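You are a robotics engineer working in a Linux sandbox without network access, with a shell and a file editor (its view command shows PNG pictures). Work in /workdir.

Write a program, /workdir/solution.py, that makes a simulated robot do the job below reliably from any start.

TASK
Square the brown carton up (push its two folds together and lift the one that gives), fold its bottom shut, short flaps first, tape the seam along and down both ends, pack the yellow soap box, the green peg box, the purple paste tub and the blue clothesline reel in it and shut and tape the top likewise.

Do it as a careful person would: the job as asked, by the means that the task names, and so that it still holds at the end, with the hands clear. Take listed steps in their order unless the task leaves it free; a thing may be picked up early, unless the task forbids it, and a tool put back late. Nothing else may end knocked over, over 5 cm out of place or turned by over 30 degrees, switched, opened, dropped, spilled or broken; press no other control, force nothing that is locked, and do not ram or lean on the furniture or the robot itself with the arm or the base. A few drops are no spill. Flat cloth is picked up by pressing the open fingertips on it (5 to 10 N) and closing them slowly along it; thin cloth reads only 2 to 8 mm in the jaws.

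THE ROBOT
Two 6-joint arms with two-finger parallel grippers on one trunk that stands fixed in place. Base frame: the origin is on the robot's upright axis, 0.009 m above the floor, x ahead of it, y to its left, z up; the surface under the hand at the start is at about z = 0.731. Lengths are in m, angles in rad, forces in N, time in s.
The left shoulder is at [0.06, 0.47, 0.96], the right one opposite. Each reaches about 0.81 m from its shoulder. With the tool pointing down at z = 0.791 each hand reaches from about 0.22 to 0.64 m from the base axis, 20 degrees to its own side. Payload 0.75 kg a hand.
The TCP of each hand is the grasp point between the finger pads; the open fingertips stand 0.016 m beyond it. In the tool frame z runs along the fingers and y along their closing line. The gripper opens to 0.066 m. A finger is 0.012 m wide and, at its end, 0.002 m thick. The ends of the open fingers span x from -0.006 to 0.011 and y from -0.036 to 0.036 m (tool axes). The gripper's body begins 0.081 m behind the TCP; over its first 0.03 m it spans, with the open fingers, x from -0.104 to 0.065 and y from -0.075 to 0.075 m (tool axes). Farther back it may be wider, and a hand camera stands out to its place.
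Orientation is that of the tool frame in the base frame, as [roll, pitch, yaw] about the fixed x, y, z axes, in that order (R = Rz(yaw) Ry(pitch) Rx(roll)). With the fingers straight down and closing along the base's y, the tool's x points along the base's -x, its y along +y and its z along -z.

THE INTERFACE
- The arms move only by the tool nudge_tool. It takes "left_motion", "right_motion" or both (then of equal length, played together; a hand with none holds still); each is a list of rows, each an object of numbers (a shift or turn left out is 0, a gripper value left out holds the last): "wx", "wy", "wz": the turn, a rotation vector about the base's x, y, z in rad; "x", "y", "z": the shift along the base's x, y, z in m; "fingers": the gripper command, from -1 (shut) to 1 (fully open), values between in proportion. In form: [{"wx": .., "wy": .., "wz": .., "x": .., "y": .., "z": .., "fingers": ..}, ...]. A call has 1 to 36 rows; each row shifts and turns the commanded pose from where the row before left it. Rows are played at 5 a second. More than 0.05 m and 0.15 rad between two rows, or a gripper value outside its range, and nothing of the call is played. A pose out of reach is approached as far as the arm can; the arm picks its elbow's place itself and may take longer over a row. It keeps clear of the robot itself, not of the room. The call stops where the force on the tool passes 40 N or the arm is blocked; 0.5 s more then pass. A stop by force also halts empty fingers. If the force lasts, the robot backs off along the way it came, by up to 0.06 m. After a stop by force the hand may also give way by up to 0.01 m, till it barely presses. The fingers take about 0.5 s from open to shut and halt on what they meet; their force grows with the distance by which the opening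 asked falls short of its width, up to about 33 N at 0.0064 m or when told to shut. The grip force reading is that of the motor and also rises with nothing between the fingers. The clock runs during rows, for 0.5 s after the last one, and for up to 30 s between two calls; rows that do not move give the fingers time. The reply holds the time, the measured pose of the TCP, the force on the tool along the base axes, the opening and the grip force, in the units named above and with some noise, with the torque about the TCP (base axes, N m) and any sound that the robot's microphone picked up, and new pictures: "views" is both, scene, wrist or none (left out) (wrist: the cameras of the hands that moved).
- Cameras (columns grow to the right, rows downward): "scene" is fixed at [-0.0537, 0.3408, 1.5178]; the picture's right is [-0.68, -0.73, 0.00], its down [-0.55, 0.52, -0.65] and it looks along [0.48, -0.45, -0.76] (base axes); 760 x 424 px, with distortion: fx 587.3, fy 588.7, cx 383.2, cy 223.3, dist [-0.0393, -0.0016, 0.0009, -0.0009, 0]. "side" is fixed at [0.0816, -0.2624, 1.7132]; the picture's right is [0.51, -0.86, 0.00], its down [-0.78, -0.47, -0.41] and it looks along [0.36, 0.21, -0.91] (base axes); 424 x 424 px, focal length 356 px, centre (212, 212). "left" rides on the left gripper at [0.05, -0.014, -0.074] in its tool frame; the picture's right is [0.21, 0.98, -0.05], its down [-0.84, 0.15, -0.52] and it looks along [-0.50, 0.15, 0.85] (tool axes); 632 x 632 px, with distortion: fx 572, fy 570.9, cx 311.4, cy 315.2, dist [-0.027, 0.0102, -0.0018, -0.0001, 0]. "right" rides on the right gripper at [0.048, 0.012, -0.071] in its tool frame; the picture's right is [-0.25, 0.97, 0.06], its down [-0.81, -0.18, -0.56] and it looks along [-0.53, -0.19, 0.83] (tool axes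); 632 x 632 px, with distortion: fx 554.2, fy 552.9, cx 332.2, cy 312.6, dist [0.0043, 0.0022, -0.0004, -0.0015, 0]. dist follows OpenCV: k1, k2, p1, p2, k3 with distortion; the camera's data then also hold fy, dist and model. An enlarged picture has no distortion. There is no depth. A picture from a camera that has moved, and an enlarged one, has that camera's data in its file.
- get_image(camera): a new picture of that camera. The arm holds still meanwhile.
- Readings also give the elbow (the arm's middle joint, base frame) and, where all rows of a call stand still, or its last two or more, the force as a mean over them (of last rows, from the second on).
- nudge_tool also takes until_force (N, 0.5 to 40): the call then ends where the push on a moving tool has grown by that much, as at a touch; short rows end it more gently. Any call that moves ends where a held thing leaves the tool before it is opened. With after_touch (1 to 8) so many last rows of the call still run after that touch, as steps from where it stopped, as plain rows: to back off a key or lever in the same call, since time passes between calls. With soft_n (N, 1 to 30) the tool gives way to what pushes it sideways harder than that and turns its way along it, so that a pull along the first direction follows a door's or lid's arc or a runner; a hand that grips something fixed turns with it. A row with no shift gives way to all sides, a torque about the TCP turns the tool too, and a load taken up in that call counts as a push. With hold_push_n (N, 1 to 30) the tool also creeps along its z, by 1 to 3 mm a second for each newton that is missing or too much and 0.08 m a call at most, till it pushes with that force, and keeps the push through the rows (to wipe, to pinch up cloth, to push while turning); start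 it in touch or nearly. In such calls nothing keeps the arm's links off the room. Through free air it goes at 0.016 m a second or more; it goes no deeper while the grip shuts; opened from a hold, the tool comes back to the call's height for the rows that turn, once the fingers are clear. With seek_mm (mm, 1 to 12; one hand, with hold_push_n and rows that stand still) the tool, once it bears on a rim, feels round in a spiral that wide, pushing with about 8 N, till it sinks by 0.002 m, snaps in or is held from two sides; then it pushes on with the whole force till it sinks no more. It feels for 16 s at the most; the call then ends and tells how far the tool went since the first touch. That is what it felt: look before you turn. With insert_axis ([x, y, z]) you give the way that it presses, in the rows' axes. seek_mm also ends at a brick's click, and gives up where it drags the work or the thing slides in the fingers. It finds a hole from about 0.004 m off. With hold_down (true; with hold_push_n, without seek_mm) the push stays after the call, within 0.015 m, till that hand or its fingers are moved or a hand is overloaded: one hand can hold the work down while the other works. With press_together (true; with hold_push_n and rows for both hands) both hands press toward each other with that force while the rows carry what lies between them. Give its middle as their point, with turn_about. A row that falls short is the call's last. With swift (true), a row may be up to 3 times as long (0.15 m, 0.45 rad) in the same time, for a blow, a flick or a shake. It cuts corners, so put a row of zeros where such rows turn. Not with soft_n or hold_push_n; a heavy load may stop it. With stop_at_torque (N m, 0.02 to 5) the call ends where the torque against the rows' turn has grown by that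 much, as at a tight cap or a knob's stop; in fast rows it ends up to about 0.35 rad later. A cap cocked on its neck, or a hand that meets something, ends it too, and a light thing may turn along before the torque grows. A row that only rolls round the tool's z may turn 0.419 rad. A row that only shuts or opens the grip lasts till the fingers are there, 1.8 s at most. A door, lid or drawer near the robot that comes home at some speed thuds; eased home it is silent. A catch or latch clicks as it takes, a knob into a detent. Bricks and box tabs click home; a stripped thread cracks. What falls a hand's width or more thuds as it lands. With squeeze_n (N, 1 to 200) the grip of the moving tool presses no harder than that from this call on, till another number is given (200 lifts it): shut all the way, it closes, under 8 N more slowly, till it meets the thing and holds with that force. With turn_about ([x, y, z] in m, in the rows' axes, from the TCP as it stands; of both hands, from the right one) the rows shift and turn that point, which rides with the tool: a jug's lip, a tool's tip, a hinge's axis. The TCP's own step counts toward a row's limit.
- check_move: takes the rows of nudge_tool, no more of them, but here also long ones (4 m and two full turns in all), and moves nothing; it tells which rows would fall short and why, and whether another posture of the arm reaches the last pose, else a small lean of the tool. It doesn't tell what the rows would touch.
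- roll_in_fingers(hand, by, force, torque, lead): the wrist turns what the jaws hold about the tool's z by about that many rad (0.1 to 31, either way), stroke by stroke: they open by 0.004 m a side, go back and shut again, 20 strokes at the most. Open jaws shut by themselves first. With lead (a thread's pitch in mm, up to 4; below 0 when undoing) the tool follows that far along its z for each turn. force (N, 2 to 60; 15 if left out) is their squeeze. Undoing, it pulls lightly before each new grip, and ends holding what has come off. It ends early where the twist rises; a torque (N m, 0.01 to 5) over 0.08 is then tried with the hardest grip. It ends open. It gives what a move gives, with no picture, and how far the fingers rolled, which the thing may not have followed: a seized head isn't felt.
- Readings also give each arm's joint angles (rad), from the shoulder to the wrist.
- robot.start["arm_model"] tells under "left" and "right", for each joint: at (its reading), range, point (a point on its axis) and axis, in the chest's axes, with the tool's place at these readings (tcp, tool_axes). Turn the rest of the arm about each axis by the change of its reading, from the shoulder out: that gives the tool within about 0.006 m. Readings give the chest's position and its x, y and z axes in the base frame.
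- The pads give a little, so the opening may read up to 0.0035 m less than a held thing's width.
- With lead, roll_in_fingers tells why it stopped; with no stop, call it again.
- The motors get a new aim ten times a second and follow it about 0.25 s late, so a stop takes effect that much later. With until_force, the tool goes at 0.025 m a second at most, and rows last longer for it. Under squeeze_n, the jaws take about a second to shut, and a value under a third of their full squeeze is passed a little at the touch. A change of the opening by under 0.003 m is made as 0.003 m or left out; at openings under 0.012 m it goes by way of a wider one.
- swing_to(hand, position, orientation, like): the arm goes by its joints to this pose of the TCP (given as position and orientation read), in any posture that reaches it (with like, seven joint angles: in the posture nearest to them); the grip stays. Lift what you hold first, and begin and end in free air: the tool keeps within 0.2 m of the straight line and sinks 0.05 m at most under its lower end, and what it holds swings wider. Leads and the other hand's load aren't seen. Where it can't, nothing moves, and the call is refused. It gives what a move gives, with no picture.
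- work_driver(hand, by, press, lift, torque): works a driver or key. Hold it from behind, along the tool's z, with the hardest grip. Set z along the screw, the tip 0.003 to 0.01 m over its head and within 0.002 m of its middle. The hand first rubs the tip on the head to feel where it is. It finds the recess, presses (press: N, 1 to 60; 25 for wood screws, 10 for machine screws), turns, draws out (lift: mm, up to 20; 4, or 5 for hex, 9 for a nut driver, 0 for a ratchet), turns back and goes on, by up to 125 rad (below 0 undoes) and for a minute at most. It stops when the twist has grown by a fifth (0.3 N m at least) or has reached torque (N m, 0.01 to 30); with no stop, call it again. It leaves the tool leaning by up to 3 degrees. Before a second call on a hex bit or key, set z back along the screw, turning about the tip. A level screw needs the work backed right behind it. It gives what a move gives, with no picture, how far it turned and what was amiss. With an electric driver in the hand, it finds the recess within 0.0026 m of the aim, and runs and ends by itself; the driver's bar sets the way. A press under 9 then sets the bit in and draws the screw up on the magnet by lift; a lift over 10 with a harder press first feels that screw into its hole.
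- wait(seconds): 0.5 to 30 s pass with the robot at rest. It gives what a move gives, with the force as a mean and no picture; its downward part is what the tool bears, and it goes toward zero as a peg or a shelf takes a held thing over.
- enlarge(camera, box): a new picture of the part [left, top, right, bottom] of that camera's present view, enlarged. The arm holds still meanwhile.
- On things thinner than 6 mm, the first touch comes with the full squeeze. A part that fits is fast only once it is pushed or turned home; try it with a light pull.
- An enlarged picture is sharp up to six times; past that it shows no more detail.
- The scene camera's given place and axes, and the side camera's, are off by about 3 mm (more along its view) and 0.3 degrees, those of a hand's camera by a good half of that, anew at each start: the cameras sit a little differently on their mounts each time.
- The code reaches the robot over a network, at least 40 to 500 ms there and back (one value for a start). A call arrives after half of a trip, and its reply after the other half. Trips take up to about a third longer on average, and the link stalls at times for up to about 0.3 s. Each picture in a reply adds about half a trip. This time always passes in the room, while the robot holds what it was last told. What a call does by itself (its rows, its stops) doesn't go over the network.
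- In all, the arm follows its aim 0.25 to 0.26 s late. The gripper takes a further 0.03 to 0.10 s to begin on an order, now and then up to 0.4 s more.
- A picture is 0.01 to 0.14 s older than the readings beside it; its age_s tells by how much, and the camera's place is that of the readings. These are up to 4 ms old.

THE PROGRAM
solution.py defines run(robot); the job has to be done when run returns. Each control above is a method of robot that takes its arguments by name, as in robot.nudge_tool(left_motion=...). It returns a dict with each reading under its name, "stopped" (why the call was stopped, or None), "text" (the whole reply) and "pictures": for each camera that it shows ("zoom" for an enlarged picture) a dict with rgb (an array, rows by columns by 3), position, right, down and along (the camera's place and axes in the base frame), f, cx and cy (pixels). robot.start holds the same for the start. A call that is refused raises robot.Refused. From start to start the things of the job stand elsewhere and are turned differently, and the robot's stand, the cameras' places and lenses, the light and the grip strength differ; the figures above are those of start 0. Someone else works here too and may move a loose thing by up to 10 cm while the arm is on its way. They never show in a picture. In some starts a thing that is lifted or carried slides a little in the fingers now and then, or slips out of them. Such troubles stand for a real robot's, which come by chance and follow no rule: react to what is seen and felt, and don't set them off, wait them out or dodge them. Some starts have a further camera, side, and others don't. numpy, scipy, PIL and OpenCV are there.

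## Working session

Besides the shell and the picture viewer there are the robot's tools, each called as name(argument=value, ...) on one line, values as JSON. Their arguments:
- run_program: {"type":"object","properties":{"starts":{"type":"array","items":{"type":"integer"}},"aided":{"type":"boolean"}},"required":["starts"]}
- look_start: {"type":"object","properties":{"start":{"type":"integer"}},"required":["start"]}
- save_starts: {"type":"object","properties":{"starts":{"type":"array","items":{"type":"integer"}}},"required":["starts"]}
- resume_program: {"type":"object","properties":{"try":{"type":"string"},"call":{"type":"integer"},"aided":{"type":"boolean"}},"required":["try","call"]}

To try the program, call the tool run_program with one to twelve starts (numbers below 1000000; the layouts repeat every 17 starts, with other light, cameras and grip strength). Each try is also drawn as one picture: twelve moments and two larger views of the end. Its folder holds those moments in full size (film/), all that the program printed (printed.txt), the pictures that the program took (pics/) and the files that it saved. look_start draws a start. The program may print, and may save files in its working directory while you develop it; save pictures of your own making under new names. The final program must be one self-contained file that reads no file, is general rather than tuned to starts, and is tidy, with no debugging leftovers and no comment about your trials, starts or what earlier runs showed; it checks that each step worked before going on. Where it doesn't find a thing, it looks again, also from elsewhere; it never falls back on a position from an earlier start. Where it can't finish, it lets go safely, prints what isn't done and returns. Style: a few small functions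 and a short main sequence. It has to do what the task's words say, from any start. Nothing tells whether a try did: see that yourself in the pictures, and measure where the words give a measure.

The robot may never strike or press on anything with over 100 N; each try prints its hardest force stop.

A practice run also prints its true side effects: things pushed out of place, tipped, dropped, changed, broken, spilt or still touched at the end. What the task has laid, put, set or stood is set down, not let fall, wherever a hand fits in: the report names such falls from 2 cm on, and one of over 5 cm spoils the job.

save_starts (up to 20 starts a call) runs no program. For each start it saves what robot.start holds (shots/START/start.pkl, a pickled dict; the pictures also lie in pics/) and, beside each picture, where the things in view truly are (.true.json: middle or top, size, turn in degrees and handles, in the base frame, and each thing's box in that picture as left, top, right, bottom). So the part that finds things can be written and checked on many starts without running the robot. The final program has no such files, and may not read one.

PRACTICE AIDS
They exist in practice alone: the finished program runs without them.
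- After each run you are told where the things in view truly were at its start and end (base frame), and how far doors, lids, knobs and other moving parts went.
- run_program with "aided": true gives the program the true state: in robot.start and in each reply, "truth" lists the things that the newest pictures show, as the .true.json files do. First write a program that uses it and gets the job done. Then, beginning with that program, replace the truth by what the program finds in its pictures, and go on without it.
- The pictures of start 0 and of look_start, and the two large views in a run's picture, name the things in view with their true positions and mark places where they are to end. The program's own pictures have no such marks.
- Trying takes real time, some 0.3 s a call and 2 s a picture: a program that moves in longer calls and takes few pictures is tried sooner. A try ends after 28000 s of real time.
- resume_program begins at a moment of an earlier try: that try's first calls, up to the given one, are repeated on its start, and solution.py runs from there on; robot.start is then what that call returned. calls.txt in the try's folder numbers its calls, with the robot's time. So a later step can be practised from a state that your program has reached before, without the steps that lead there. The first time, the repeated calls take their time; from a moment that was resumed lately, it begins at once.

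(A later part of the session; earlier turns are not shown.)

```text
truly, at the start (base frame, m): brown carton middle [0.424, -0.091, 0.75], turned -76.0 degrees; yellow soap box middle [0.492, 0.22, 0.778], turned 116.0 degrees; brown carton inside top [0.381, -0.101, 0.836], turned -76.0 degrees; green peg box middle [0.425, 0.171, 0.78], turned -67.0 degrees; purple paste tub middle [0.576, 0.173, 0.779], turned 35.0 degrees; blue clothesline reel middle [0.567, 0.254, 0.778], turned 1.0 degrees; brown carton left bottom flap middle [0.328, -0.077, 0.756], turned to 0.0 degrees (shut 90.0, open 0.0); brown carton front bottom flap middle [0.333, -0.112, 0.75], turned to 0.0 degrees (shut 90.0, open 0.0); brown carton left wall middle [0.416, -0.056, 0.756], turned to 2.0 degrees (shut 90.0, open 0.0); goods board middle [0.507, 0.202, 0.754], turned -69.0 degrees; brown carton back bottom flap middle [0.372, -0.278, 0.759], turned to 0.0 degrees (shut 90.0, open 0.0); brown carton left top flap middle [0.503, -0.035, 0.756], turned to 0.0 degrees (shut 90.0, open 0.0); brown carton front top flap middle [0.515, -0.069, 0.75], turned to 0.0 degrees (shut 90.0, open 0.0); brown carton back wall middle [0.464, -0.256, 0.759], turned to 178.0 degrees (shut 90.0, open 0.0); brown carton right bottom flap middle [0.384, -0.311, 0.753], turned to -0.0 degrees (shut 90.0, open 0.0); brown carton right wall middle [0.472, -0.29, 0.753], turned to 2.0 degrees (shut 90.0, open 0.0)
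truly, at the end (base frame, m): brown carton middle [0.45, -0.24, 0.8], turned -83.0 degrees; brown carton left wall middle [0.349, -0.132, 0.8], turned to 87.7 degrees (shut 90.0, open 0.0); brown carton left top flap middle [0.356, -0.175, 0.847], turned to 90.0 degrees (shut 90.0, open 0.0); brown carton back top flap middle [0.321, -0.261, 0.851], turned to 90.2 degrees (shut 90.0, open 0.0); brown carton front top flap middle [0.407, -0.245, 0.851], turned to 90.3 degrees (shut 90.0, open 0.0); brown carton right wall middle [0.378, -0.374, 0.8], turned to 87.7 degrees (shut 90.0, open 0.0); brown carton right top flap middle [0.372, -0.332, 0.843], turned to 95.2 degrees (shut 90.0, open 0.0); brown carton back wall middle [0.278, -0.266, 0.8], turned to 92.3 degrees (shut 90.0, open 0.0); goods board middle [0.507, 0.202, 0.754], turned -69.0 degrees; brown carton back bottom flap middle [0.321, -0.261, 0.75], turned to 90.0 degrees (shut 90.0, open 0.0); brown carton right bottom flap middle [0.372, -0.331, 0.753], turned to 89.7 degrees (shut 90.0, open 0.0); red tape gun middle [0.542, -0.5, 0.777], turned 32.0 degrees
truly, parts that move: brown carton left bottom flap turns from 90 (shut) to 0 (open) degrees: 0 at the start, 0 to 100.4 on the way, 89.7 at the end; brown carton front bottom flap turns from 90 (shut) to 0 (open) degrees: 0 at the start, -0.1 to 90.3 on the way, 90 at the end; brown carton left wall turns from 90 (shut) to 0 (open) degrees: 2 at the start, 2 to 135 on the way, 87.7 at the end; brown carton back bottom flap turns from 90 (shut) to 0 (open) degrees: 0 at the start, -11.1 to 90.3 on the way, 90 at the end; brown carton left top flap turns from 90 (shut) to 0 (open) degrees: 0 at the start, 0 to 102.4 on the way, 90 at the end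; brown carton front top flap turns from 90 (shut) to 0 (open) degrees: 0 at the start, 0 to 90.3 on the way, 90.3 at the end; brown carton back wall turns from 90 (shut) to 0 (open) degrees: 178 at the start, 45 to 178 on the way, 92.3 at the end; brown carton right bottom flap turns from 90 (shut) to 0 (open) degrees: -0 at the start, -0 to 157 on the way, 89.7 at the end

start 49: the program ran to its end; ended at 965 s after 632 calls; force stops 0; side effects: none; picture: runs/117_start49/film.png
truly, at the start (base frame, m): brown carton middle [0.375, -0.163, 0.741], turned -93.0 degrees; yellow soap box middle [0.276, 0.077, 0.768], turned 104.0 degrees; brown carton inside top [0.33, -0.161, 0.828], turned -93.0 degrees; green peg box middle [0.362, 0.127, 0.77], turned -40.0 degrees; purple paste tub middle [0.457, 0.09, 0.77], turned 47.0 degrees; blue clothesline reel middle [0.4, 0.178, 0.771], turned -71.0 degrees; brown carton left bottom flap middle [0.287, -0.124, 0.748], turned to 0.0 degrees (shut 90.0, open 0.0); brown carton front bottom flap middle [0.281, -0.159, 0.741], turned to 0.0 degrees (shut 90.0, open 0.0); brown carton left wall middle [0.377, -0.128, 0.748], turned to 2.0 degrees (shut 90.0, open 0.0); goods board middle [0.36, 0.12, 0.746], turned -68.0 degrees; brown carton back bottom flap middle [0.273, -0.328, 0.751], turned to 0.0 degrees (shut 90.0, open 0.0); brown carton back wall middle [0.366, -0.333, 0.751], turned to 178.0 degrees (shut 90.0, open 0.0); brown carton left top flap middle [0.467, -0.133, 0.748], turned to 0.0 degrees (shut 90.0, open 0.0); brown carton front top flap middle [0.469, -0.168, 0.741], turned to 0.0 degrees (shut 90.0, open 0.0); brown carton back top flap middle [0.46, -0.338, 0.751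], turned to 0.0 degrees (shut 90.0, open 0.0)
truly, at the end (base frame, m): brown carton middle [0.322, -0.289, 0.876], turned -53.0 degrees; yellow soap box middle [0.276, 0.077, 0.768], turned 104.0 degrees; brown carton inside top [0.392, -0.237, 0.921], turned -53.0 degrees; green peg box middle [0.362, 0.127, 0.77], turned -40.0 degrees; purple paste tub middle [0.457, 0.09, 0.77], turned 47.0 degrees; blue clothesline reel middle [0.4, 0.178, 0.771], turned -71.0 degrees; brown carton right bottom flap middle [0.442, -0.302, 0.921], turned to 92.9 degrees (shut 90.0, open 0.0); brown carton left wall middle [0.321, -0.142, 0.876], turned to 87.7 degrees (shut 90.0, open 0.0); brown carton right wall middle [0.467, -0.337, 0.876], turned to 87.7 degrees (shut 90.0, open 0.0); brown carton left bottom flap middle [0.345, -0.178, 0.923], turned to 90.0 degrees (shut 90.0, open 0.0); brown carton front bottom flap middle [0.357, -0.263, 0.926], turned to 90.2 degrees (shut 90.0, open 0.0); brown carton back bottom flap middle [0.431, -0.216, 0.926], turned to 90.2 degrees (shut 90.0, open 0.0); brown carton left top flap middle [0.321, -0.142, 0.786], turned to 0.0 degrees (shut 90.0, open 0.0); brown carton right top flap middle [0.467, -0.337, 0.786], turned to 0.0 degrees (shut 90.0, open 0.0); red tape gun middle [0.431, -0.66, 0.768], turned 49.0 degrees; brown carton back wall middle [0.465, -0.19, 0.876], turned to 92.3 degrees (shut 90.0, open 0.0)
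truly, parts that move: brown carton left bottom flap turns from 90 (shut) to 0 (open) degrees: 0 at the start, 0 to 99.6 on the way, 90 at the end; brown carton front bottom flap turns from 90 (shut) to 0 (open) degrees: 0 at the start, 0 to 90.3 on the way, 90.2 at the end; brown carton left wall turns from 90 (shut) to 0 (open) degrees: 2 at the start, 2 to 131.7 on the way, 87.7 at the end; brown carton back bottom flap turns from 90 (shut) to 0 (open) degrees: 0 at the start, -10 to 90.3 on the way, 90.2 at the end; brown carton back wall turns from 90 (shut) to 0 (open) degrees: 178 at the start, 48.3 to 178 on the way, 92.3 at the end; brown carton left top flap turns from 90 (shut) to 0 (open) degrees: 0 at the start, 0 to 0 on the way, 0 at the end; brown carton front top flap turns from 90 (shut) to 0 (open) degrees: 0 at the start, 0 to 2.6 on the way, 1 at the end; brown carton back top flap turns from 90 (shut) to 0 (open) degrees: 0 at the start, -1.9 to 1 on the way, -1.3 at the end
!! 470 the tape has a gap ['tape_bottom:551', 'tape:454']
!! 510 there is no place for the carton ['tape_bottom:551', 'tape:441', 'keep_in_reach:611', 'carry_carton:582', 'best_place:406']
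!! 550 there is no place for the carton ['tape_bottom:551', 'tape:441', 'keep_in_reach:611', 'carry_carton:582', 'best_place:406']
!! 590 there is no place for the carton ['tape_bottom:551', 'tape:441', 'keep_in_reach:611', 'carry_carton:582', 'best_place:406']
!! 630 there is no place for the carton ['tape_bottom:551', 'tape:441', 'keep_in_reach:611', 'carry_carton:582', 'best_place:406']
FAILED 632 taping the bottom

start 50: the program ran to its end; ended at 1284 s after 773 calls; force stops 0; side effects: none; picture: runs/117_start50/film.png
truly, at the start (base frame, m): brown carton middle [0.337, -0.134, 0.742], turned -80.0 degrees; yellow soap box middle [0.538, 0.144, 0.768], turned -101.0 degrees; brown carton inside top [0.293, -0.142, 0.829], turned -80.0 degrees; green peg box middle [0.442, 0.187, 0.77], turned -80.0 degrees; purple paste tub middle [0.354, 0.124, 0.77], turned -10.0 degrees; blue clothesline reel middle [0.369, 0.229, 0.771], turned -109.0 degrees; brown carton left bottom flap middle [0.242, -0.116, 0.749], turned to 0.0 degrees (shut 90.0, open 0.0); brown carton left wall middle [0.331, -0.099, 0.749], turned to 2.0 degrees (shut 90.0, open 0.0); brown carton front bottom flap middle [0.245, -0.151, 0.742], turned to 0.0 degrees (shut 90.0, open 0.0); brown carton left top flap middle [0.419, -0.083, 0.749], turned to 0.0 degrees (shut 90.0, open 0.0); brown carton front top flap middle [0.429, -0.117, 0.742], turned to 0.0 degrees (shut 90.0, open 0.0); goods board middle [0.436, 0.173, 0.746], turned 84.0 degrees; brown carton back bottom flap middle [0.275, -0.318, 0.752], turned to 0.0 degrees (shut 90.0, open 0.0); brown carton back wall middle [0.368, -0.301, 0.752], turned to 178.0 degrees (shut 90.0, open 0.0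); brown carton back top flap middle [0.46, -0.284, 0.752], turned to 0.0 degrees (shut 90.0, open 0.0)
truly, at the end (base frame, m): brown carton middle [0.329, -0.298, 0.877], turned -50.0 degrees; yellow soap box middle [0.538, 0.144, 0.768], turned -101.0 degrees; brown carton inside top [0.395, -0.242, 0.922], turned -50.0 degrees; green peg box middle [0.442, 0.187, 0.77], turned -80.0 degrees; purple paste tub middle [0.354, 0.124, 0.77], turned -10.0 degrees; blue clothesline reel middle [0.369, 0.229, 0.771], turned -109.0 degrees; brown carton right wall middle [0.475, -0.339, 0.877], turned to 87.8 degrees (shut 90.0, open 0.0); brown carton left wall middle [0.32, -0.151, 0.877], turned to 87.8 degrees (shut 90.0, open 0.0); brown carton right bottom flap middle [0.449, -0.305, 0.922], turned to 92.5 degrees (shut 90.0, open 0.0); brown carton left bottom flap middle [0.346, -0.185, 0.924], turned to 90.0 degrees (shut 90.0, open 0.0); red tape gun middle [0.424, -0.662, 0.77], turned 0.0 degrees; brown carton front bottom flap middle [0.362, -0.27, 0.928], turned to 90.2 degrees (shut 90.0, open 0.0); brown carton right top flap middle [0.475, -0.339, 0.787], turned to 0.0 degrees (shut 90.0, open 0.0); brown carton left top flap middle [0.32, -0.151, 0.787], turned to 0.0 degrees (shut 90.0, open 0.0); brown carton back bottom flap middle [0.433, -0.22, 0.928], turned to 90.3 degrees (shut 90.0, open 0.0); brown carton front top flap middle [0.329, -0.297, 0.783], turned to 0.9 degrees (shut 90.0, open 0.0)
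truly, parts that move: brown carton left bottom flap turns from 90 (shut) to 0 (open) degrees: 0 at the start, 0 to 95.7 on the way, 90 at the end; brown carton left wall turns from 90 (shut) to 0 (open) degrees: 2 at the start, 2 to 134.8 on the way, 87.8 at the end; brown carton front bottom flap turns from 90 (shut) to 0 (open) degrees: 0 at the start, -0.3 to 90.3 on the way, 90.2 at the end; brown carton left top flap turns from 90 (shut) to 0 (open) degrees: 0 at the start, 0 to 0 on the way, 0 at the end; brown carton front top flap turns from 90 (shut) to 0 (open) degrees: 0 at the start, 0 to 1.3 on the way, 0.9 at the end; brown carton back bottom flap turns from 90 (shut) to 0 (open) degrees: 0 at the start, -9.5 to 90.3 on the way, 90.3 at the end; brown carton back wall turns from 90 (shut) to 0 (open) degrees: 178 at the start, 45.2 to 178 on the way, 92.2 at the end; brown carton back top flap turns from 90 (shut) to 0 (open) degrees: 0 at the start, -0.4 to 1.3 on the way, -0.1 at the end
!! 449 the tape has a gap ['tape_bottom:551', 'tape:454']
!! 651 the tape has a gap ['tape_bottom:551', 'tape:454']
!! 691 there is no place for the carton ['tape_bottom:551', 'tape:441', 'keep_in_reach:611', 'carry_carton:582', 'best_place:406']
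!! 731 there is no place for the carton ['tape_bottom:551', 'tape:441', 'keep_in_reach:611', 'carry_carton:582', 'best_place:406']
!! 771 there is no place for the carton ['tape_bottom:551', 'tape:441', 'keep_in_reach:611', 'carry_carton:582', 'best_place:406']
FAILED 773 taping the bottom

start 51: the program ran to its end; ended at 1722 s after 984 calls; force stops 0; side effects: none; picture: runs/117_start51/film.png
truly, at the start (base frame, m): yellow soap box middle [0.591, 0.132, 0.758], turned -82.0 degrees; brown carton inside top [0.255, -0.135, 0.819], turned -88.0 degrees; green peg box middle [0.493, 0.149, 0.76], turned -43.0 degrees; purple paste tub middle [0.4, 0.078, 0.762], turned 71.0 degrees; blue clothesline reel middle [0.38, 0.152, 0.761], turned 101.0 degrees; brown carton front top flap middle [0.393, -0.132, 0.732], turned to 0.0 degrees (shut 90.0, open 0.0); brown carton left top flap middle [0.388, -0.097, 0.739], turned to 0.0 degrees (shut 90.0, open 0.0); brown carton left wall middle [0.299, -0.099, 0.739], turned to 2.0 degrees (shut 90.0, open 0.0); brown carton back top flap middle [0.398, -0.301, 0.742], turned to 0.0 degrees (shut 90.0, open 0.0); goods board middle [0.486, 0.122, 0.736], turned 100.0 degrees; brown carton back wall middle [0.304, -0.304, 0.742], turned to 178.0 degrees (shut 90.0, open 0.0); brown carton right top flap middle [0.395, -0.337, 0.735], turned to -0.0 degrees (shut 90.0, open 0.0); brown carton left bottom flap middle [0.209, -0.102, 0.739], turned to 0.0 degrees (shut 90.0, open 0.0); brown carton front bottom flap middle [0.206, -0.137, 0.732], turned to 0.0 degrees (shut 90.0, open 0.0); brown carton right wall middle [0.305, -0.339, 0.735], turned to 2.0 degrees (shut 90.0, open 0.0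); brown carton back bottom flap middle [0.21, -0.307, 0.742], turned to 0.0 degrees (shut 90.0, open 0.0)
truly, at the end (base frame, m): brown carton middle [0.438, -0.235, 0.783], turned -83.0 degrees; brown carton left wall middle [0.337, -0.128, 0.783], turned to 88.0 degrees (shut 90.0, open 0.0); red tape gun middle [0.368, -0.568, 0.76], turned 54.0 degrees; brown carton left top flap middle [0.343, -0.17, 0.83], turned to 90.0 degrees (shut 90.0, open 0.0); goods board middle [0.486, 0.122, 0.736], turned 100.0 degrees; brown carton back top flap middle [0.309, -0.257, 0.833], turned to 90.2 degrees (shut 90.0, open 0.0); brown carton right wall middle [0.367, -0.369, 0.783], turned to 88.0 degrees (shut 90.0, open 0.0); brown carton front top flap middle [0.395, -0.24, 0.833], turned to 90.3 degrees (shut 90.0, open 0.0); brown carton right top flap middle [0.36, -0.327, 0.826], turned to 94.9 degrees (shut 90.0, open 0.0); brown carton back wall middle [0.266, -0.262, 0.783], turned to 92.0 degrees (shut 90.0, open 0.0); brown carton back bottom flap middle [0.309, -0.257, 0.732], turned to 90.0 degrees (shut 90.0, open 0.0); brown carton right bottom flap middle [0.36, -0.327, 0.736], turned to 89.7 degrees (shut 90.0, open 0.0)
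truly, parts that move: brown carton front top flap turns from 90 (shut) to 0 (open) degrees: 0 at the start, 0 to 90.3 on the way, 90.3 at the end; brown carton left top flap turns from 90 (shut) to 0 (open) degrees: 0 at the start, 0 to 99 on the way, 90 at the end; brown carton left wall turns from 90 (shut) to 0 (open) degrees: 2 at the start, 2 to 133.8 on the way, 88 at the end; brown carton back top flap turns from 90 (shut) to 0 (open) degrees: 0 at the start, -0.3 to 90.3 on the way, 90.2 at the end; brown carton back wall turns from 90 (shut) to 0 (open) degrees: 178 at the start, 46.2 to 178 on the way, 92 at the end; brown carton right top flap turns from 90 (shut) to 0 (open) degrees: -0 at the start, -0 to 155.4 on the way, 94.9 at the end; brown carton left bottom flap turns from 90 (shut) to 0 (open) degrees: 0 at the start, 0 to 101.5 on the way, 89.7 at the end; brown carton front bottom flap turns from 90 (shut) to 0 (open) degrees: 0 at the start, -9.6 to 90.3 on the way, 90 at the end
!! 599 the paste tub is not between the fingers ['pack:165', 'put_in:148', 'pick:76']

start 55: the program ran to its end; ended at 527 s after 301 calls; force stops 1, the hardest at 40 N; side effects: none; picture: runs/117_start55/film.png
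truly, at the start (base frame, m): brown carton middle [0.425, -0.099, 0.738], turned -49.0 degrees; yellow soap box middle [0.351, 0.234, 0.766], turned 105.0 degrees; brown carton inside top [0.391, -0.128, 0.825], turned -49.0 degrees; green peg box middle [0.462, 0.274, 0.768], turned -63.0 degrees; purple paste tub middle [0.319, 0.146, 0.768], turned 121.0 degrees; blue clothesline reel middle [0.262, 0.195, 0.767], turned 159.0 degrees; goods board middle [0.37, 0.233, 0.742], turned 131.0 degrees; brown carton left bottom flap middle [0.334, -0.131, 0.745], turned to 0.0 degrees (shut 90.0, open 0.0); brown carton front bottom flap middle [0.354, -0.16, 0.738], turned to 0.0 degrees (shut 90.0, open 0.0); brown carton left wall middle [0.402, -0.072, 0.745], turned to 2.0 degrees (shut 90.0, open 0.0); brown carton left top flap middle [0.47, -0.014, 0.745], turned to 0.0 degrees (shut 90.0, open 0.0); brown carton back bottom flap middle [0.464, -0.289, 0.748], turned to 0.0 degrees (shut 90.0, open 0.0); brown carton front top flap middle [0.496, -0.038, 0.738], turned to 0.0 degrees (shut 90.0, open 0.0); brown carton back wall middle [0.536, -0.228, 0.748], turned to 178.0 degrees (shut 90.0, open 0.0); brown carton right bottom flap middle [0.49, -0.313, 0.741], turned to -0.0 degrees (shut 90.0, open 0.0); brown carton right wall middle [0.559, -0.254, 0.741], turned to 2.0 degrees (shut 90.0, open 0.0)
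truly, at the end (base frame, m): brown carton middle [0.309, -0.267, 0.868], turned -44.0 degrees; yellow soap box middle [0.351, 0.234, 0.766], turned 105.0 degrees; brown carton inside top [0.368, -0.205, 0.915], turned -44.0 degrees; green peg box middle [0.462, 0.274, 0.768], turned -63.0 degrees; purple paste tub middle [0.319, 0.146, 0.768], turned 121.0 degrees; blue clothesline reel middle [0.262, 0.195, 0.767], turned 159.0 degrees; brown carton right bottom flap middle [0.421, -0.259, 0.914], turned to 95.6 degrees (shut 90.0, open 0.0); brown carton front bottom flap middle [0.32, -0.254, 0.958], turned to 26.8 degrees (shut 90.0, open 0.0); brown carton right wall middle [0.454, -0.287, 0.871], turned to 92.1 degrees (shut 90.0, open 0.0); brown carton back bottom flap middle [0.423, -0.139, 0.967], turned to -0.7 degrees (shut 90.0, open 0.0); brown carton left bottom flap middle [0.31, -0.147, 0.925], turned to 80.3 degrees (shut 90.0, open 0.0); brown carton left wall middle [0.279, -0.117, 0.87], turned to 92.1 degrees (shut 90.0, open 0.0); brown carton back wall middle [0.425, -0.138, 0.873], turned to 87.9 degrees (shut 90.0, open 0.0); brown carton right top flap middle [0.455, -0.285, 0.781], turned to 1.4 degrees (shut 90.0, open 0.0); brown carton left top flap middle [0.281, -0.116, 0.781], turned to -0.0 degrees (shut 90.0, open 0.0); brown carton front top flap middle [0.31, -0.266, 0.775], turned to -0.8 degrees (shut 90.0, open 0.0)
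truly, parts that move: brown carton left bottom flap turns from 90 (shut) to 0 (open) degrees: 0 at the start, 0 to 102.1 on the way, 80.3 at the end; brown carton front bottom flap turns from 90 (shut) to 0 (open) degrees: 0 at the start, -3.3 to 52.6 on the way, 26.8 at the end; brown carton left wall turns from 90 (shut) to 0 (open) degrees: 2 at the start, 2 to 134.6 on the way, 92.1 at the end; brown carton left top flap turns from 90 (shut) to 0 (open) degrees: 0 at the start, 0 to 0 on the way, -0 at the end; brown carton back bottom flap turns from 90 (shut) to 0 (open) degrees: 0 at the start, -8.9 to 1.9 on the way, -0.7 at the end; brown carton front top flap turns from 90 (shut) to 0 (open) degrees: 0 at the start, -13 to 1.3 on the way, -0.8 at the end; brown carton back wall turns from 90 (shut) to 0 (open) degrees: 178 at the start, 45.4 to 178 on the way, 87.9 at the end; brown carton right bottom flap turns from 90 (shut) to 0 (open) degrees: -0 at the start, -0 to 157.2 on the way, 95.6 at the end
!! 231 the carton is not as expected ['fold_shut:106', 'see_carton:18', 'look:87', 'look:525']
!! 245 the carton is not as expected ['fold_shut:94', 'keep_in_reach:605', 'see_carton:18', 'look:87', 'look:525']
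!! 259 the carton is not as expected ['fold_shut:94', 'keep_in_reach:605', 'see_carton:18', 'look:87', 'look:525']
!! 273 the carton is not as expected ['fold_shut:94', 'keep_in_reach:605', 'see_carton:18', 'look:87', 'look:525']
!! 299 there is no place for the carton ['fold_shut:94', 'keep_in_reach:611', 'carry_carton:582', 'best_place:406']
FAILED 301 folding the bottom shut

start 1004: the program ran to its end; ended at 1917 s after 1127 calls; force stops 0; side effects: none; picture: runs/117_start1004/film.png
truly, at the start (base frame, m): brown carton middle [0.456, -0.069, 0.745], turned -94.0 degrees; yellow soap box middle [0.467, 0.218, 0.772], turned -117.0 degrees; brown carton inside top [0.412, -0.065, 0.832], turned -94.0 degrees; green peg box middle [0.539, 0.202, 0.774], turned 79.0 degrees; purple paste tub middle [0.64, 0.15, 0.775], turned 51.0 degrees; blue clothesline reel middle [0.657, 0.239, 0.774], turned 52.0 degrees; brown carton front bottom flap middle [0.363, -0.062, 0.745], turned to 0.0 degrees (shut 90.0, open 0.0); brown carton left bottom flap middle [0.369, -0.027, 0.752], turned to 0.0 degrees (shut 90.0, open 0.0); brown carton back bottom flap middle [0.35, -0.231, 0.755], turned to 0.0 degrees (shut 90.0, open 0.0); brown carton left wall middle [0.459, -0.034, 0.752], turned to 2.0 degrees (shut 90.0, open 0.0); brown carton back wall middle [0.444, -0.238, 0.755], turned to 178.0 degrees (shut 90.0, open 0.0); brown carton left top flap middle [0.548, -0.04, 0.752], turned to 0.0 degrees (shut 90.0, open 0.0); brown carton front top flap middle [0.55, -0.076, 0.745], turned to 0.0 degrees (shut 90.0, open 0.0); brown carton back top flap middle [0.537, -0.245, 0.755], turned to 0.0 degrees (shut 90.0, open 0.0); goods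 board middle [0.554, 0.219, 0.749], turned -96.0 degrees; carton leaflet middle [0.769, -0.118, 0.876], turned -83.0 degrees
truly, at the end (base frame, m): brown carton middle [0.435, -0.237, 0.796], turned -83.0 degrees; yellow soap box middle [0.293, -0.189, 0.766], turned -85.0 degrees; brown carton inside top [0.348, -0.248, 0.751], turned -83.0 degrees; green peg box middle [0.378, -0.187, 0.768], turned -88.0 degrees; purple paste tub middle [0.396, -0.258, 0.768], turned 168.0 degrees; blue clothesline reel middle [0.298, -0.269, 0.766], turned 146.0 degrees; brown carton right wall middle [0.364, -0.371, 0.796], turned to 88.7 degrees (shut 90.0, open 0.0); brown carton right top flap middle [0.358, -0.328, 0.839], turned to 94.8 degrees (shut 90.0, open 0.0); brown carton left wall middle [0.333, -0.129, 0.796], turned to 88.7 degrees (shut 90.0, open 0.0); brown carton left top flap middle [0.339, -0.172, 0.842], turned to 90.0 degrees (shut 90.0, open 0.0); brown carton back top flap middle [0.306, -0.257, 0.846], turned to 90.2 degrees (shut 90.0, open 0.0); goods board middle [0.554, 0.219, 0.749], turned -96.0 degrees; brown carton right bottom flap middle [0.358, -0.328, 0.749], turned to 89.7 degrees (shut 90.0, open 0.0); brown carton back wall middle [0.263, -0.263, 0.795], turned to 91.3 degrees (shut 90.0, open 0.0); brown carton front top flap middle [0.392, -0.242, 0.846], turned to 90.3 degrees (shut 90.0, open 0.0); brown carton left bottom flap middle [0.339, -0.172, 0.749], turned to 89.7 degrees (shut 90.0, open 0.0)
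truly, parts that move: brown carton front bottom flap turns from 90 (shut) to 0 (open) degrees: 0 at the start, 0 to 90.3 on the way, 90 at the end; brown carton left bottom flap turns from 90 (shut) to 0 (open) degrees: 0 at the start, 0 to 103 on the way, 89.7 at the end; brown carton back bottom flap turns from 90 (shut) to 0 (open) degrees: 0 at the start, -10.9 to 90.3 on the way, 90 at the end; brown carton left wall turns from 90 (shut) to 0 (open) degrees: 2 at the start, 2 to 135 on the way, 88.7 at the end; brown carton back wall turns from 90 (shut) to 0 (open) degrees: 178 at the start, 45 to 178 on the way, 91.3 at the end; brown carton left top flap turns from 90 (shut) to 0 (open) degrees: 0 at the start, 0 to 101.8 on the way, 90 at the end; brown carton front top flap turns from 90 (shut) to 0 (open) degrees: 0 at the start, 0 to 90.3 on the way, 90.3 at the end; brown carton back top flap turns from 90 (shut) to 0 (open) degrees: 0 at the start, -0.5 to 90.3 on the way, 90.2 at the end
!! 48 the board is not to be seen ['survey:40', 'find:510']
!! 470 the tape has a gap ['tape_bottom:551', 'tape:454']

start 1005: the program ran to its end; ended at 1940 s after 992 calls; force stops 0; side effects: none; picture: runs/117_start1005/film.png
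truly, at the start (base frame, m): brown carton middle [0.428, -0.156, 0.75], turned -88.0 degrees; yellow soap box middle [0.361, 0.157, 0.778], turned 102.0 degrees; brown carton inside top [0.384, -0.157, 0.837], turned -88.0 degrees; green peg box middle [0.445, 0.143, 0.78], turned -70.0 degrees; purple paste tub middle [0.524, 0.208, 0.782], turned -58.0 degrees; blue clothesline reel middle [0.53, 0.122, 0.78], turned -150.0 degrees; brown carton left bottom flap middle [0.337, -0.124, 0.757], turned to 0.0 degrees (shut 90.0, open 0.0); brown carton front bottom flap middle [0.334, -0.159, 0.75], turned to 0.0 degrees (shut 90.0, open 0.0); brown carton left wall middle [0.427, -0.121, 0.757], turned to 2.0 degrees (shut 90.0, open 0.0); goods board middle [0.456, 0.161, 0.755], turned -80.0 degrees; brown carton left top flap middle [0.517, -0.117, 0.757], turned to 0.0 degrees (shut 90.0, open 0.0); brown carton back bottom flap middle [0.341, -0.329, 0.76], turned to 0.0 degrees (shut 90.0, open 0.0); brown carton front top flap middle [0.522, -0.152, 0.75], turned to 0.0 degrees (shut 90.0, open 0.0); brown carton back wall middle [0.435, -0.326, 0.76], turned to 178.0 degrees (shut 90.0, open 0.0); brown carton right bottom flap middle [0.346, -0.364, 0.753], turned to -0.0 degrees (shut 90.0, open 0.0); brown carton right wall middle [0.436, -0.361, 0.753], turned to 2.0 degrees (shut 90.0, open 0.0)
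truly, at the end (base frame, m): brown carton middle [0.445, -0.231, 0.801], turned -81.0 degrees; yellow soap box middle [0.302, -0.19, 0.772], turned -77.0 degrees; brown carton inside top [0.36, -0.245, 0.756], turned -81.0 degrees; green peg box middle [0.388, -0.183, 0.774], turned -85.0 degrees; purple paste tub middle [0.401, -0.257, 0.774], turned 17.0 degrees; blue clothesline reel middle [0.323, -0.267, 0.772], turned -167.0 degrees; brown carton left wall middle [0.34, -0.127, 0.801], turned to 88.3 degrees (shut 90.0, open 0.0); brown carton left top flap middle [0.349, -0.169, 0.848], turned to 90.0 degrees (shut 90.0, open 0.0); goods board middle [0.456, 0.161, 0.755], turned -80.0 degrees; brown carton left bottom flap middle [0.349, -0.169, 0.754], turned to 89.7 degrees (shut 90.0, open 0.0); brown carton back top flap middle [0.317, -0.257, 0.851], turned to 90.2 degrees (shut 90.0, open 0.0); red tape gun middle [0.495, -0.594, 0.777], turned -40.0 degrees; brown carton right wall middle [0.379, -0.368, 0.801], turned to 88.3 degrees (shut 90.0, open 0.0); brown carton front top flap middle [0.403, -0.238, 0.851], turned to 90.2 degrees (shut 90.0, open 0.0); brown carton right top flap middle [0.371, -0.325, 0.845], turned to 93.0 degrees (shut 90.0, open 0.0); brown carton back wall middle [0.275, -0.264, 0.801], turned to 91.7 degrees (shut 90.0, open 0.0)
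truly, parts that move: brown carton left bottom flap turns from 90 (shut) to 0 (open) degrees: 0 at the start, 0 to 102.7 on the way, 89.7 at the end; brown carton front bottom flap turns from 90 (shut) to 0 (open) degrees: 0 at the start, 0 to 90.3 on the way, 90 at the end; brown carton left wall turns from 90 (shut) to 0 (open) degrees: 2 at the start, 2 to 134.6 on the way, 88.3 at the end; brown carton left top flap turns from 90 (shut) to 0 (open) degrees: 0 at the start, 0 to 102.6 on the way, 90 at the end; brown carton back bottom flap turns from 90 (shut) to 0 (open) degrees: 0 at the start, -10.5 to 90.3 on the way, 90 at the end; brown carton front top flap turns from 90 (shut) to 0 (open) degrees: 0 at the start, -1.5 to 90.3 on the way, 90.2 at the end; brown carton back wall turns from 90 (shut) to 0 (open) degrees: 178 at the start, 45.4 to 178 on the way, 91.7 at the end; brown carton right bottom flap turns from 90 (shut) to 0 (open) degrees: -0 at the start, -0 to 158.8 on the way, 89.7 at the end
!! 843 the tape has a gap ['tape_top:555', 'tape:454']

start 1006: the program ran to its end; ended at 1673 s after 940 calls; force stops 0; side effects: none; picture: runs/117_start1006/film.png
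truly, at the start (base frame, m): brown carton middle [0.41, -0.124, 0.737], turned -92.0 degrees; yellow soap box middle [0.619, 0.153, 0.765], turned -93.0 degrees; brown carton inside top [0.365, -0.122, 0.823], turned -92.0 degrees; green peg box middle [0.537, 0.202, 0.767], turned -78.0 degrees; purple paste tub middle [0.446, 0.25, 0.766], turned -120.0 degrees; blue clothesline reel middle [0.455, 0.144, 0.764], turned -168.0 degrees; goods board middle [0.535, 0.187, 0.741], turned 83.0 degrees; brown carton left bottom flap middle [0.321, -0.085, 0.744], turned to 0.0 degrees (shut 90.0, open 0.0); brown carton front bottom flap middle [0.316, -0.12, 0.737], turned to 0.0 degrees (shut 90.0, open 0.0); brown carton left wall middle [0.411, -0.089, 0.744], turned to 2.0 degrees (shut 90.0, open 0.0); brown carton left top flap middle [0.501, -0.092, 0.744], turned to 0.0 degrees (shut 90.0, open 0.0); brown carton back bottom flap middle [0.31, -0.29, 0.746], turned to 0.0 degrees (shut 90.0, open 0.0); brown carton front top flap middle [0.504, -0.128, 0.737], turned to 0.0 degrees (shut 90.0, open 0.0); brown carton back wall middle [0.403, -0.294, 0.746], turned to 178.0 degrees (shut 90.0, open 0.0); brown carton right bottom flap middle [0.312, -0.325, 0.74], turned to -0.0 degrees (shut 90.0, open 0.0); brown carton right wall middle [0.402, -0.329, 0.74], turned to 2.0 degrees (shut 90.0, open 0.0)
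truly, at the end (base frame, m): brown carton middle [0.436, -0.233, 0.787], turned -81.0 degrees; yellow soap box middle [0.296, -0.193, 0.76], turned -83.0 degrees; brown carton inside top [0.35, -0.246, 0.743], turned -81.0 degrees; green peg box middle [0.382, -0.186, 0.762], turned -83.0 degrees; purple paste tub middle [0.395, -0.262, 0.76], turned 4.0 degrees; blue clothesline reel middle [0.298, -0.273, 0.758], turned -165.0 degrees; brown carton left wall middle [0.332, -0.128, 0.787], turned to 88.2 degrees (shut 90.0, open 0.0); brown carton left top flap middle [0.34, -0.171, 0.834], turned to 90.0 degrees (shut 90.0, open 0.0); brown carton left bottom flap middle [0.34, -0.171, 0.74], turned to 89.7 degrees (shut 90.0, open 0.0); brown carton back top flap middle [0.308, -0.258, 0.838], turned to 90.2 degrees (shut 90.0, open 0.0); brown carton front top flap middle [0.393, -0.24, 0.838], turned to 90.3 degrees (shut 90.0, open 0.0); brown carton right wall middle [0.369, -0.369, 0.787], turned to 88.2 degrees (shut 90.0, open 0.0); brown carton right top flap middle [0.361, -0.327, 0.832], turned to 93.2 degrees (shut 90.0, open 0.0); brown carton back wall middle [0.265, -0.264, 0.787], turned to 91.8 degrees (shut 90.0, open 0.0); red tape gun middle [0.483, -0.526, 0.764], turned 48.0 degrees; goods board middle [0.535, 0.187, 0.741], turned 83.0 degrees
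truly, parts that move: brown carton left bottom flap turns from 90 (shut) to 0 (open) degrees: 0 at the start, 0 to 101.3 on the way, 89.7 at the end; brown carton front bottom flap turns from 90 (shut) to 0 (open) degrees: 0 at the start, 0 to 90.3 on the way, 90 at the end; brown carton left wall turns from 90 (shut) to 0 (open) degrees: 2 at the start, 2 to 134 on the way, 88.2 at the end; brown carton left top flap turns from 90 (shut) to 0 (open) degrees: 0 at the start, 0 to 91.2 on the way, 90 at the end; brown carton back bottom flap turns from 90 (shut) to 0 (open) degrees: 0 at the start, -10.7 to 90.3 on the way, 90 at the end; brown carton front top flap turns from 90 (shut) to 0 (open) degrees: 0 at the start, 0 to 90.3 on the way, 90.3 at the end; brown carton back wall turns from 90 (shut) to 0 (open) degrees: 178 at the start, 46 to 178 on the way, 91.8 at the end; brown carton right bottom flap turns from 90 (shut) to 0 (open) degrees: -0 at the start, -0 to 156 on the way, 89.7 at the end
!! 364 a thing has slipped out of the fingers ['tape_bottom:551', 'tape:452', 'put_gun:325', 'lay_gun:311', 'move:346', 'play:54', 'play:319']
!! 489 a thing has slipped out of the fingers ['pack:165', 'put_in:147', 'hand_over:122', 'pick:78', 'move:346', 'play:54', 'play:319']

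start 1011: the program ran to its end; ended at 1722 s after 872 calls; force stops 0; side effects: none; picture: runs/117_start1011/film.png
truly, at the start (base frame, m): brown carton middle [0.357, -0.05, 0.742], turned -83.0 degrees; yellow soap box middle [0.432, 0.212, 0.769], turned 99.0 degrees; brown carton inside top [0.313, -0.055, 0.829], turned -83.0 degrees; green peg box middle [0.508, 0.22, 0.771], turned -67.0 degrees; purple paste tub middle [0.354, 0.178, 0.771], turned 96.0 degrees; blue clothesline reel middle [0.348, 0.305, 0.77], turned 179.0 degrees; brown carton left wall middle [0.353, -0.015, 0.749], turned to 2.0 degrees (shut 90.0, open 0.0); brown carton left bottom flap middle [0.264, -0.026, 0.749], turned to 0.0 degrees (shut 90.0, open 0.0); brown carton front bottom flap middle [0.264, -0.061, 0.742], turned to 0.0 degrees (shut 90.0, open 0.0); goods board middle [0.438, 0.227, 0.746], turned 84.0 degrees; brown carton left top flap middle [0.442, -0.004, 0.749], turned to 0.0 degrees (shut 90.0, open 0.0); brown carton back wall middle [0.377, -0.218, 0.752], turned to 178.0 degrees (shut 90.0, open 0.0); brown carton front top flap middle [0.45, -0.039, 0.742], turned to 0.0 degrees (shut 90.0, open 0.0); brown carton back bottom flap middle [0.284, -0.23, 0.752], turned to 0.0 degrees (shut 90.0, open 0.0); brown carton back top flap middle [0.47, -0.207, 0.752], turned to 0.0 degrees (shut 90.0, open 0.0); brown carton right wall middle [0.381, -0.254, 0.745], turned to 2.0 degrees (shut 90.0, open 0.0)
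truly, at the end (base frame, m): brown carton middle [0.433, -0.243, 0.793], turned -83.0 degrees; yellow soap box middle [0.293, -0.195, 0.765], turned -80.0 degrees; green peg box middle [0.378, -0.192, 0.767], turned 94.0 degrees; purple paste tub middle [0.395, -0.266, 0.765], turned 38.0 degrees; blue clothesline reel middle [0.303, -0.274, 0.764], turned 81.0 degrees; brown carton left wall middle [0.332, -0.134, 0.793], turned to 89.2 degrees (shut 90.0, open 0.0); brown carton left top flap middle [0.338, -0.176, 0.84], turned to 90.0 degrees (shut 90.0, open 0.0); brown carton left bottom flap middle [0.338, -0.176, 0.746], turned to 89.7 degrees (shut 90.0, open 0.0); brown carton back top flap middle [0.303, -0.261, 0.843], turned to 90.2 degrees (shut 90.0, open 0.0); goods board middle [0.438, 0.227, 0.746], turned 84.0 degrees; brown carton right top flap middle [0.356, -0.333, 0.837], turned to 94.0 degrees (shut 90.0, open 0.0); brown carton right wall middle [0.361, -0.376, 0.793], turned to 89.2 degrees (shut 90.0, open 0.0); brown carton front top flap middle [0.39, -0.248, 0.843], turned to 90.2 degrees (shut 90.0, open 0.0); brown carton back wall middle [0.261, -0.266, 0.793], turned to 90.8 degrees (shut 90.0, open 0.0); red tape gun middle [0.451, -0.505, 0.77], turned 24.0 degrees; brown carton back bottom flap middle [0.303, -0.261, 0.742], turned to 90.0 degrees (shut 90.0, open 0.0)
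truly, parts that move: brown carton left wall turns from 90 (shut) to 0 (open) degrees: 2 at the start, 2 to 135 on the way, 89.2 at the end; brown carton left bottom flap turns from 90 (shut) to 0 (open) degrees: 0 at the start, 0 to 100.7 on the way, 89.7 at the end; brown carton front bottom flap turns from 90 (shut) to 0 (open) degrees: 0 at the start, -0.3 to 90.3 on the way, 90 at the end; brown carton left top flap turns from 90 (shut) to 0 (open) degrees: 0 at the start, 0 to 99.4 on the way, 90 at the end; brown carton back wall turns from 90 (shut) to 0 (open) degrees: 178 at the start, 45 to 178 on the way, 90.8 at the end; brown carton front top flap turns from 90 (shut) to 0 (open) degrees: 0 at the start, -1.4 to 90.3 on the way, 90.2 at the end; brown carton back bottom flap turns from 90 (shut) to 0 (open) degrees: 0 at the start, -12.2 to 90.3 on the way, 90 at the end; brown carton back top flap turns from 90 (shut) to 0 (open) degrees: 0 at the start, -1.1 to 90.3 on the way, 90.2 at the end
```

```bash
cd /workdir; dev/l 117_start49 50 512 | cut -c1-150
```

```text
56 carton q0.98 (315 -249)-3 err (-6 -3 0) r(0 0 0) -88/-88 0/0 0/0 0/0 0/nan
69 carton q0.97 (303 -250)2 err (-6 -2 2) r(0 0 0) -88/-88 0/0 0/0 0/0 0/nan
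74 carton q0.98 (303 -251)2 err (-6 -2 1) r(0 0 0) -88/-88 0/0 0/0 0/0 0/nan
86 carton q0.96 (300 -244)-7 err (-6 -2 1) r(0 0 0) -88/-88 0/0 0/0 0/0 0/nan
91 carton q0.98 (300 -244)-7 err (-5 -3 1) r(0 0 0) -88/-88 0/0 0/0 0/0 0/nan
104 carton q0.96 (292 -245)-4 err (-6 -3 1) r(0 0 0) -88/-88 0/0 0/0 0/0 0/nan
108 carton q0.99 (292 -245)-4 err (-5 -2 2) r(0 0 0) -88/-88 0/0 0/0 0/0 0/nan
121 carton q0.97 (292 -245)-4 err (-6 -2 1) r(0 0 0) -88/-88 0/0 0/0 0/0 0/nan
park right -19 square_up open_walls
128 carton q0.96 (291 -245)-4 err (-6 -3 0) r(0 0 0) -88/-88 0/0 0/0 0/0 0/nan
felt [6.997] [4.155] 3.8 0.4    135 pushed (347 -258 747) y-3 t(90 0) -88 0 0 0 nan lag (1 -2 2) (6 0 3)
139 16N (347 -252 766) y-2 t(88 -2) -80 0 0 0 nan lag (4 2 5) (3 -4 0)
141 40 (346 -236 801) y-3 t(90 0) -48 0 0 0 nan lag (4 4 3) (6 -5 3)
145 90 (351 -170 828) y-3 t(90 0) 0 0 0 0 0 lag (0 1 1) (7 -3 6)
157 square carton q0.96 (295 -188)-4 err (-5 -3 0) r(0 0 0) -2/-3 0/0 0/0 0/nan 0/0
== 157 done: squaring the carton up
place carton [ 350. -250.] 15 2.1 [0.  0.6 0.1 0.  0.  0.2 0.1 0.  0.  0.1 0.2 0.1 0. ]
163 carton q0.93 (295 -189)-4 err (-5 -4 -2) r(0 0 0) -2/-3 0/0 0/0 0/0 0/0
171 carton q0.97 (350 -245)16 err (-5 -3 -3) r(0 0 0) -5/-4 -1/-2 0/0 0/0 0/0
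176 carton q0.96 (337 -255)15 err (-5 -3 -1) r(1 0 0) -5/-4 2/1 0/0 0/0 0/0
181 carton q0.95 (333 -244)15 err (-4 -4 -1) r(0 1 0) -3/-2 2/1 0/0 0/0 0/0
186 carton q0.94 (332 -239)15 err (-4 -4 -1) r(0 1 0) -1/0 3/1 0/0 0/0 0/0
193 carton q0.95 (343 -235)15 err (-6 -4 -1) r(0 0 0) -1/0 0/0 0/0 1/0 2/0
== 193 done: standing it bottom up
197 carton q0.96 (343 -235)15 err (-6 -4 -1) r(0 0 0) 0/0 0/0 0/0 1/0 3/0
reach 2.7
215 short (348 -230 876) y16 t(0 0) -1 0 96 0 96 lag (4 1 0) (0 -3 0)
223 carton q0.97 (342 -232)15 err (-5 -2 -1) r(0 0 -1) 0/-1 2/0 93/98 0/0 56/57
239 deep (346 -228 876) y16 t(0 0) -1 0 99 0 152 lag (6 1 4) (0 -1 0)
249 carton q0.97 (341 -230)16 err (-5 -2 0) r(0 0 -1) -1/-1 2/0 94/99 0/0 95/93
270 carton q0.91 (341 -232)17 err (-5 -3 -1) r(0 0 0) -3/-2 1/0 90/90 79/79 95/93
296 carton q0.90 (340 -233)16 err (-6 -3 -2) r(0 0 0) -2/-2 47/46 90/89 69/69 95/93
seam lag [0.  0. -3.]
314 carton q0.91 (341 -233)16 err (-5 -3 -2) r(0 0 0) -2/-2 89/90 90/90 87/90 95/93
== 314 done: folding the bottom shut
place gun [ 367. -748.] 49 1.4 [0.  0.7 0.2]
318 carton q0.90 (341 -233)16 err (-5 -3 -2) r(0 0 0) -2/-2 88/90 90/90 86/90 94/93
reach 2.6
324 gun q0.89 (366 -646)48 err (-10 2 3)(-6 -2 3)
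335 held(45 0 -6)a35 w22 gun q0.85 (463 -541)48 err (-11 -2 -3)(-3 -5 -4)
341 held(48 -3 -7)a37 w22 gun q0.75 (412 -489)-163 err (-8 -1 -1)(-9 -2 -3)
344 carton q0.93 (341 -233)16 err (-5 -4 -2) r(0 0 0) -2/-2 90/90 90/90 90/90 94/93
r 5N-6t2    348 roller (-9 -134 -41) true (-2 -138 -44) e128 sw1 ln0 a37 tw3 rl2 w22.4 F[ 7.7  6.2 -4. ]
r 4N-5t4    352 roller (-9 -130 -7) true (0 -138 -15) e128 sw-1 ln1 a37 tw4 rl1 w22.8 F[ 5.6  6.1 -3.9]
357 carton q0.90 (341 -233)16 err (-5 -4 -2) r(0 0 0) -2/-2 89/90 90/90 89/90 93/93
361 held(47 -4 -8)a41 w22 gun q0.71 (390 -410)-165 err (-8 -2 -3)(-8 -2 -3)
r 6N4t0 r 7N1t0 r 7N2t0 r 7N2t0    369 roller (-7 -26 10) true (-2 -20 14) e92 sw3 ln0 a41 tw0 rl3 w21.8 F[ 4.8 0.7 -6.3]
374 carton q0.91 (341 -233)16 err (-6 -4 -1) r(0 0 -1) -2/-2 88/90 90/90 89/90 93/93
378 held(47 -2 -9)a41 w22 gun q0.78 (358 -291)-163 err (-8 -2 -2)(-8 -3 -2)
r 8N1t0 r 8N1t0 r 8N1t0 r 7N1t0 r 7N2t0    385 roller (-5 104 11) true (0 102 14) e91 sw-1 ln0 a41 tw0 rl0 w21.8 F[ 1.6  1.6 -7. ]
391 held(46 -2 -10)a40 w22 gun q0.69 (322 -164)-164 err (-5 -1 -4)(-8 -3 -4)
399 held(47 -2 -9)a35 w22 gun q0.72 (314 -173)-164 err (-6 -2 -2)(-8 -2 -3)
402 carton q0.95 (340 -233)15 err (-6 -4 -2) r(0 0 -1) -2/-2 89/90 90/90 87/90 93/93
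3N-7t6 3N-8t10 3N-2t10 3N3t10 3N8t10 3N14t10 3N15t13 3N17t14 2N22t14    419 roller (-9 117 -18) true (-14 141 -45) e33 sw-26 ln4 a30 tw-12 rl-6 w25.4 
[420] snap    426 held(45 -3 -10)a40 w22 gun q0.78 (290 -68)-165 err (-5 -1 -1)(-6 0 -1)
430 held(41 2 -15)a49 w22 gun q0.82 (470 -642)50 err (-3 7 2)(-9 -16 -4)
439 gun q0.84 (372 -741)48 err (-11 1 2)(-7 -2 2)
446 carton q0.93 (388 -243)37 err (-6 -4 -1) r(0 0 0) -2/-2 87/90 90/90 86/90 93/93
tint 71 75 73 73 70 73 74 76 76 78 78 77 74 75 74 75 72 73 73 0 0 0 9 0 0
456 carton q0.93 (388 -243)37 err (-5 -3 0) r(0 0 0) -2/-2 89/nan 90/90 90/90 93/93
tint 71 75 73 73 72 73 74 76 76 78 78 77 74 75 74 75 72 73 73 0 0 0 9 0 1
466 carton q0.92 (388 -243)37 err (-6 -3 0) r(0 0 0) -3/-2 89/90 90/90 89/90 93/93
tint 74 75 73 73 72 73 74 76 76 78 78 77 76 76 74 76 74 75 74 48 46 45 9 0 1
!! 470 the tape has a gap ['tape_bottom:551', 'tape:454']
place gun [ 366. -646.] 48 30.3 [ 0.  30.   0.3]
478 carton q0.92 (388 -243)37 err (-5 -3 -1) r(0 0 0) -2/-2 89/90 90/90 89/90 93/93
tint 79 78 79 81 83 84 85 83 82 78 76 75 74 74 72 71 69 70 71 11 2 0 7 0 0
488 carton q0.93 (388 -243)37 err (-6 -3 -1) r(0 0 0) -3/-2 89/nan 90/90 91/90 92/93
tint 79 78 79 81 83 84 85 83 82 78 76 75 74 74 73 72 72 72 71 11 2 0 7 0 0
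498 carton q0.91 (387 -243)37 err (-6 -3 0) r(0 0 0) -3/-2 90/90 90/90 90/90 92/93
tint 79 78 79 81 83 84 85 83 82 78 76 76 77 75 75 74 76 75 77 46 48 48 7 0 0
506 carton q0.92 (387 -243)37 err (-6 -3 0) r(0 0 0) -3/-2 89/90 90/90 87/90 91/93
reach inf
510 carton q0.93 (387 -243)37 err (-6 -3 0) r(0 0 0) -3/-2 89/90 90/90 87/90 91/93
!! 510 there is no place for the carton ['tape_bottom:551', 'tape:441', 'keep_in_reach:611', 'carry_carton:582', 'best_place:406']
place gun [ 366. -646.] 48 30.3 [ 0.  30.   0.3]
```

```bash
cd /workdir && cat dev/t42.py; for s in 45 46 47 48 49 50 51 1004 1005 1006 1011; do echo "#$s"; dev/l 117_start$s/ | grep -E "roller \([-0-9]+ 1[1-4][0-9] -" | cut -c1-165; done
```

```text
from log import *
import job3,re
run=sys.argv[1]
for d in sorted(glob.glob(f'../runs/{run}_start*')):
    L=open(d+'/log.txt').read(); n=re.findall(r'(\d+) held\S+ \S+ \S+ w\d+ gun',L)
    if not n: continue
    b=pickle.load(open(f'/tmp/dump/{os.path.basename(d)}_{n[1]}.pkl','rb'))[0]
    print(d[-2:],'F',b.reply['right_finger_force'])
    for l in L.split('\n'):
        l=re.sub(r'\[\d+\] rip','r',l); l=re.sub(r' +',' ',l)
        if re.search(r'place carton.*\[( *[\d.]+){8}',l): print('    ',l[13:].replace('. ',' '))
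        m=re.search(r'true \(\S+ (\d+) (\S+)\) e(\S+)',l)
        if m and int(m[1])>120: print('       ',re.sub(r'\d+ roller \(.*?\) ','',l).split(' w2')[0])
#45
#46
#47
#48
#49
#50
#51
#1004
#1005
#1006
#1011cat: '/workdir/runs/117_start45/*/log.txt': No such file or directory
cat: '/workdir/runs/117_start46/*/log.txt': No such file or directory
cat: '/workdir/runs/117_start47/*/log.txt': No such file or directory
cat: '/workdir/runs/117_start48/*/log.txt': No such file or directory
cat: '/workdir/runs/117_start49/*/log.txt': No such file or directory
cat: '/workdir/runs/117_start50/*/log.txt': No such file or directory
cat: '/workdir/runs/117_start51/*/log.txt': No such file or directory
cat: '/workdir/runs/117_start1004/*/log.txt': No such file or directory
cat: '/workdir/runs/117_start1005/*/log.txt': No such file or directory
cat: '/workdir/runs/117_start1006/*/log.txt': No such file or directory
cat: '/workdir/runs/117_start1011/*/log.txt': No such file or directory
```

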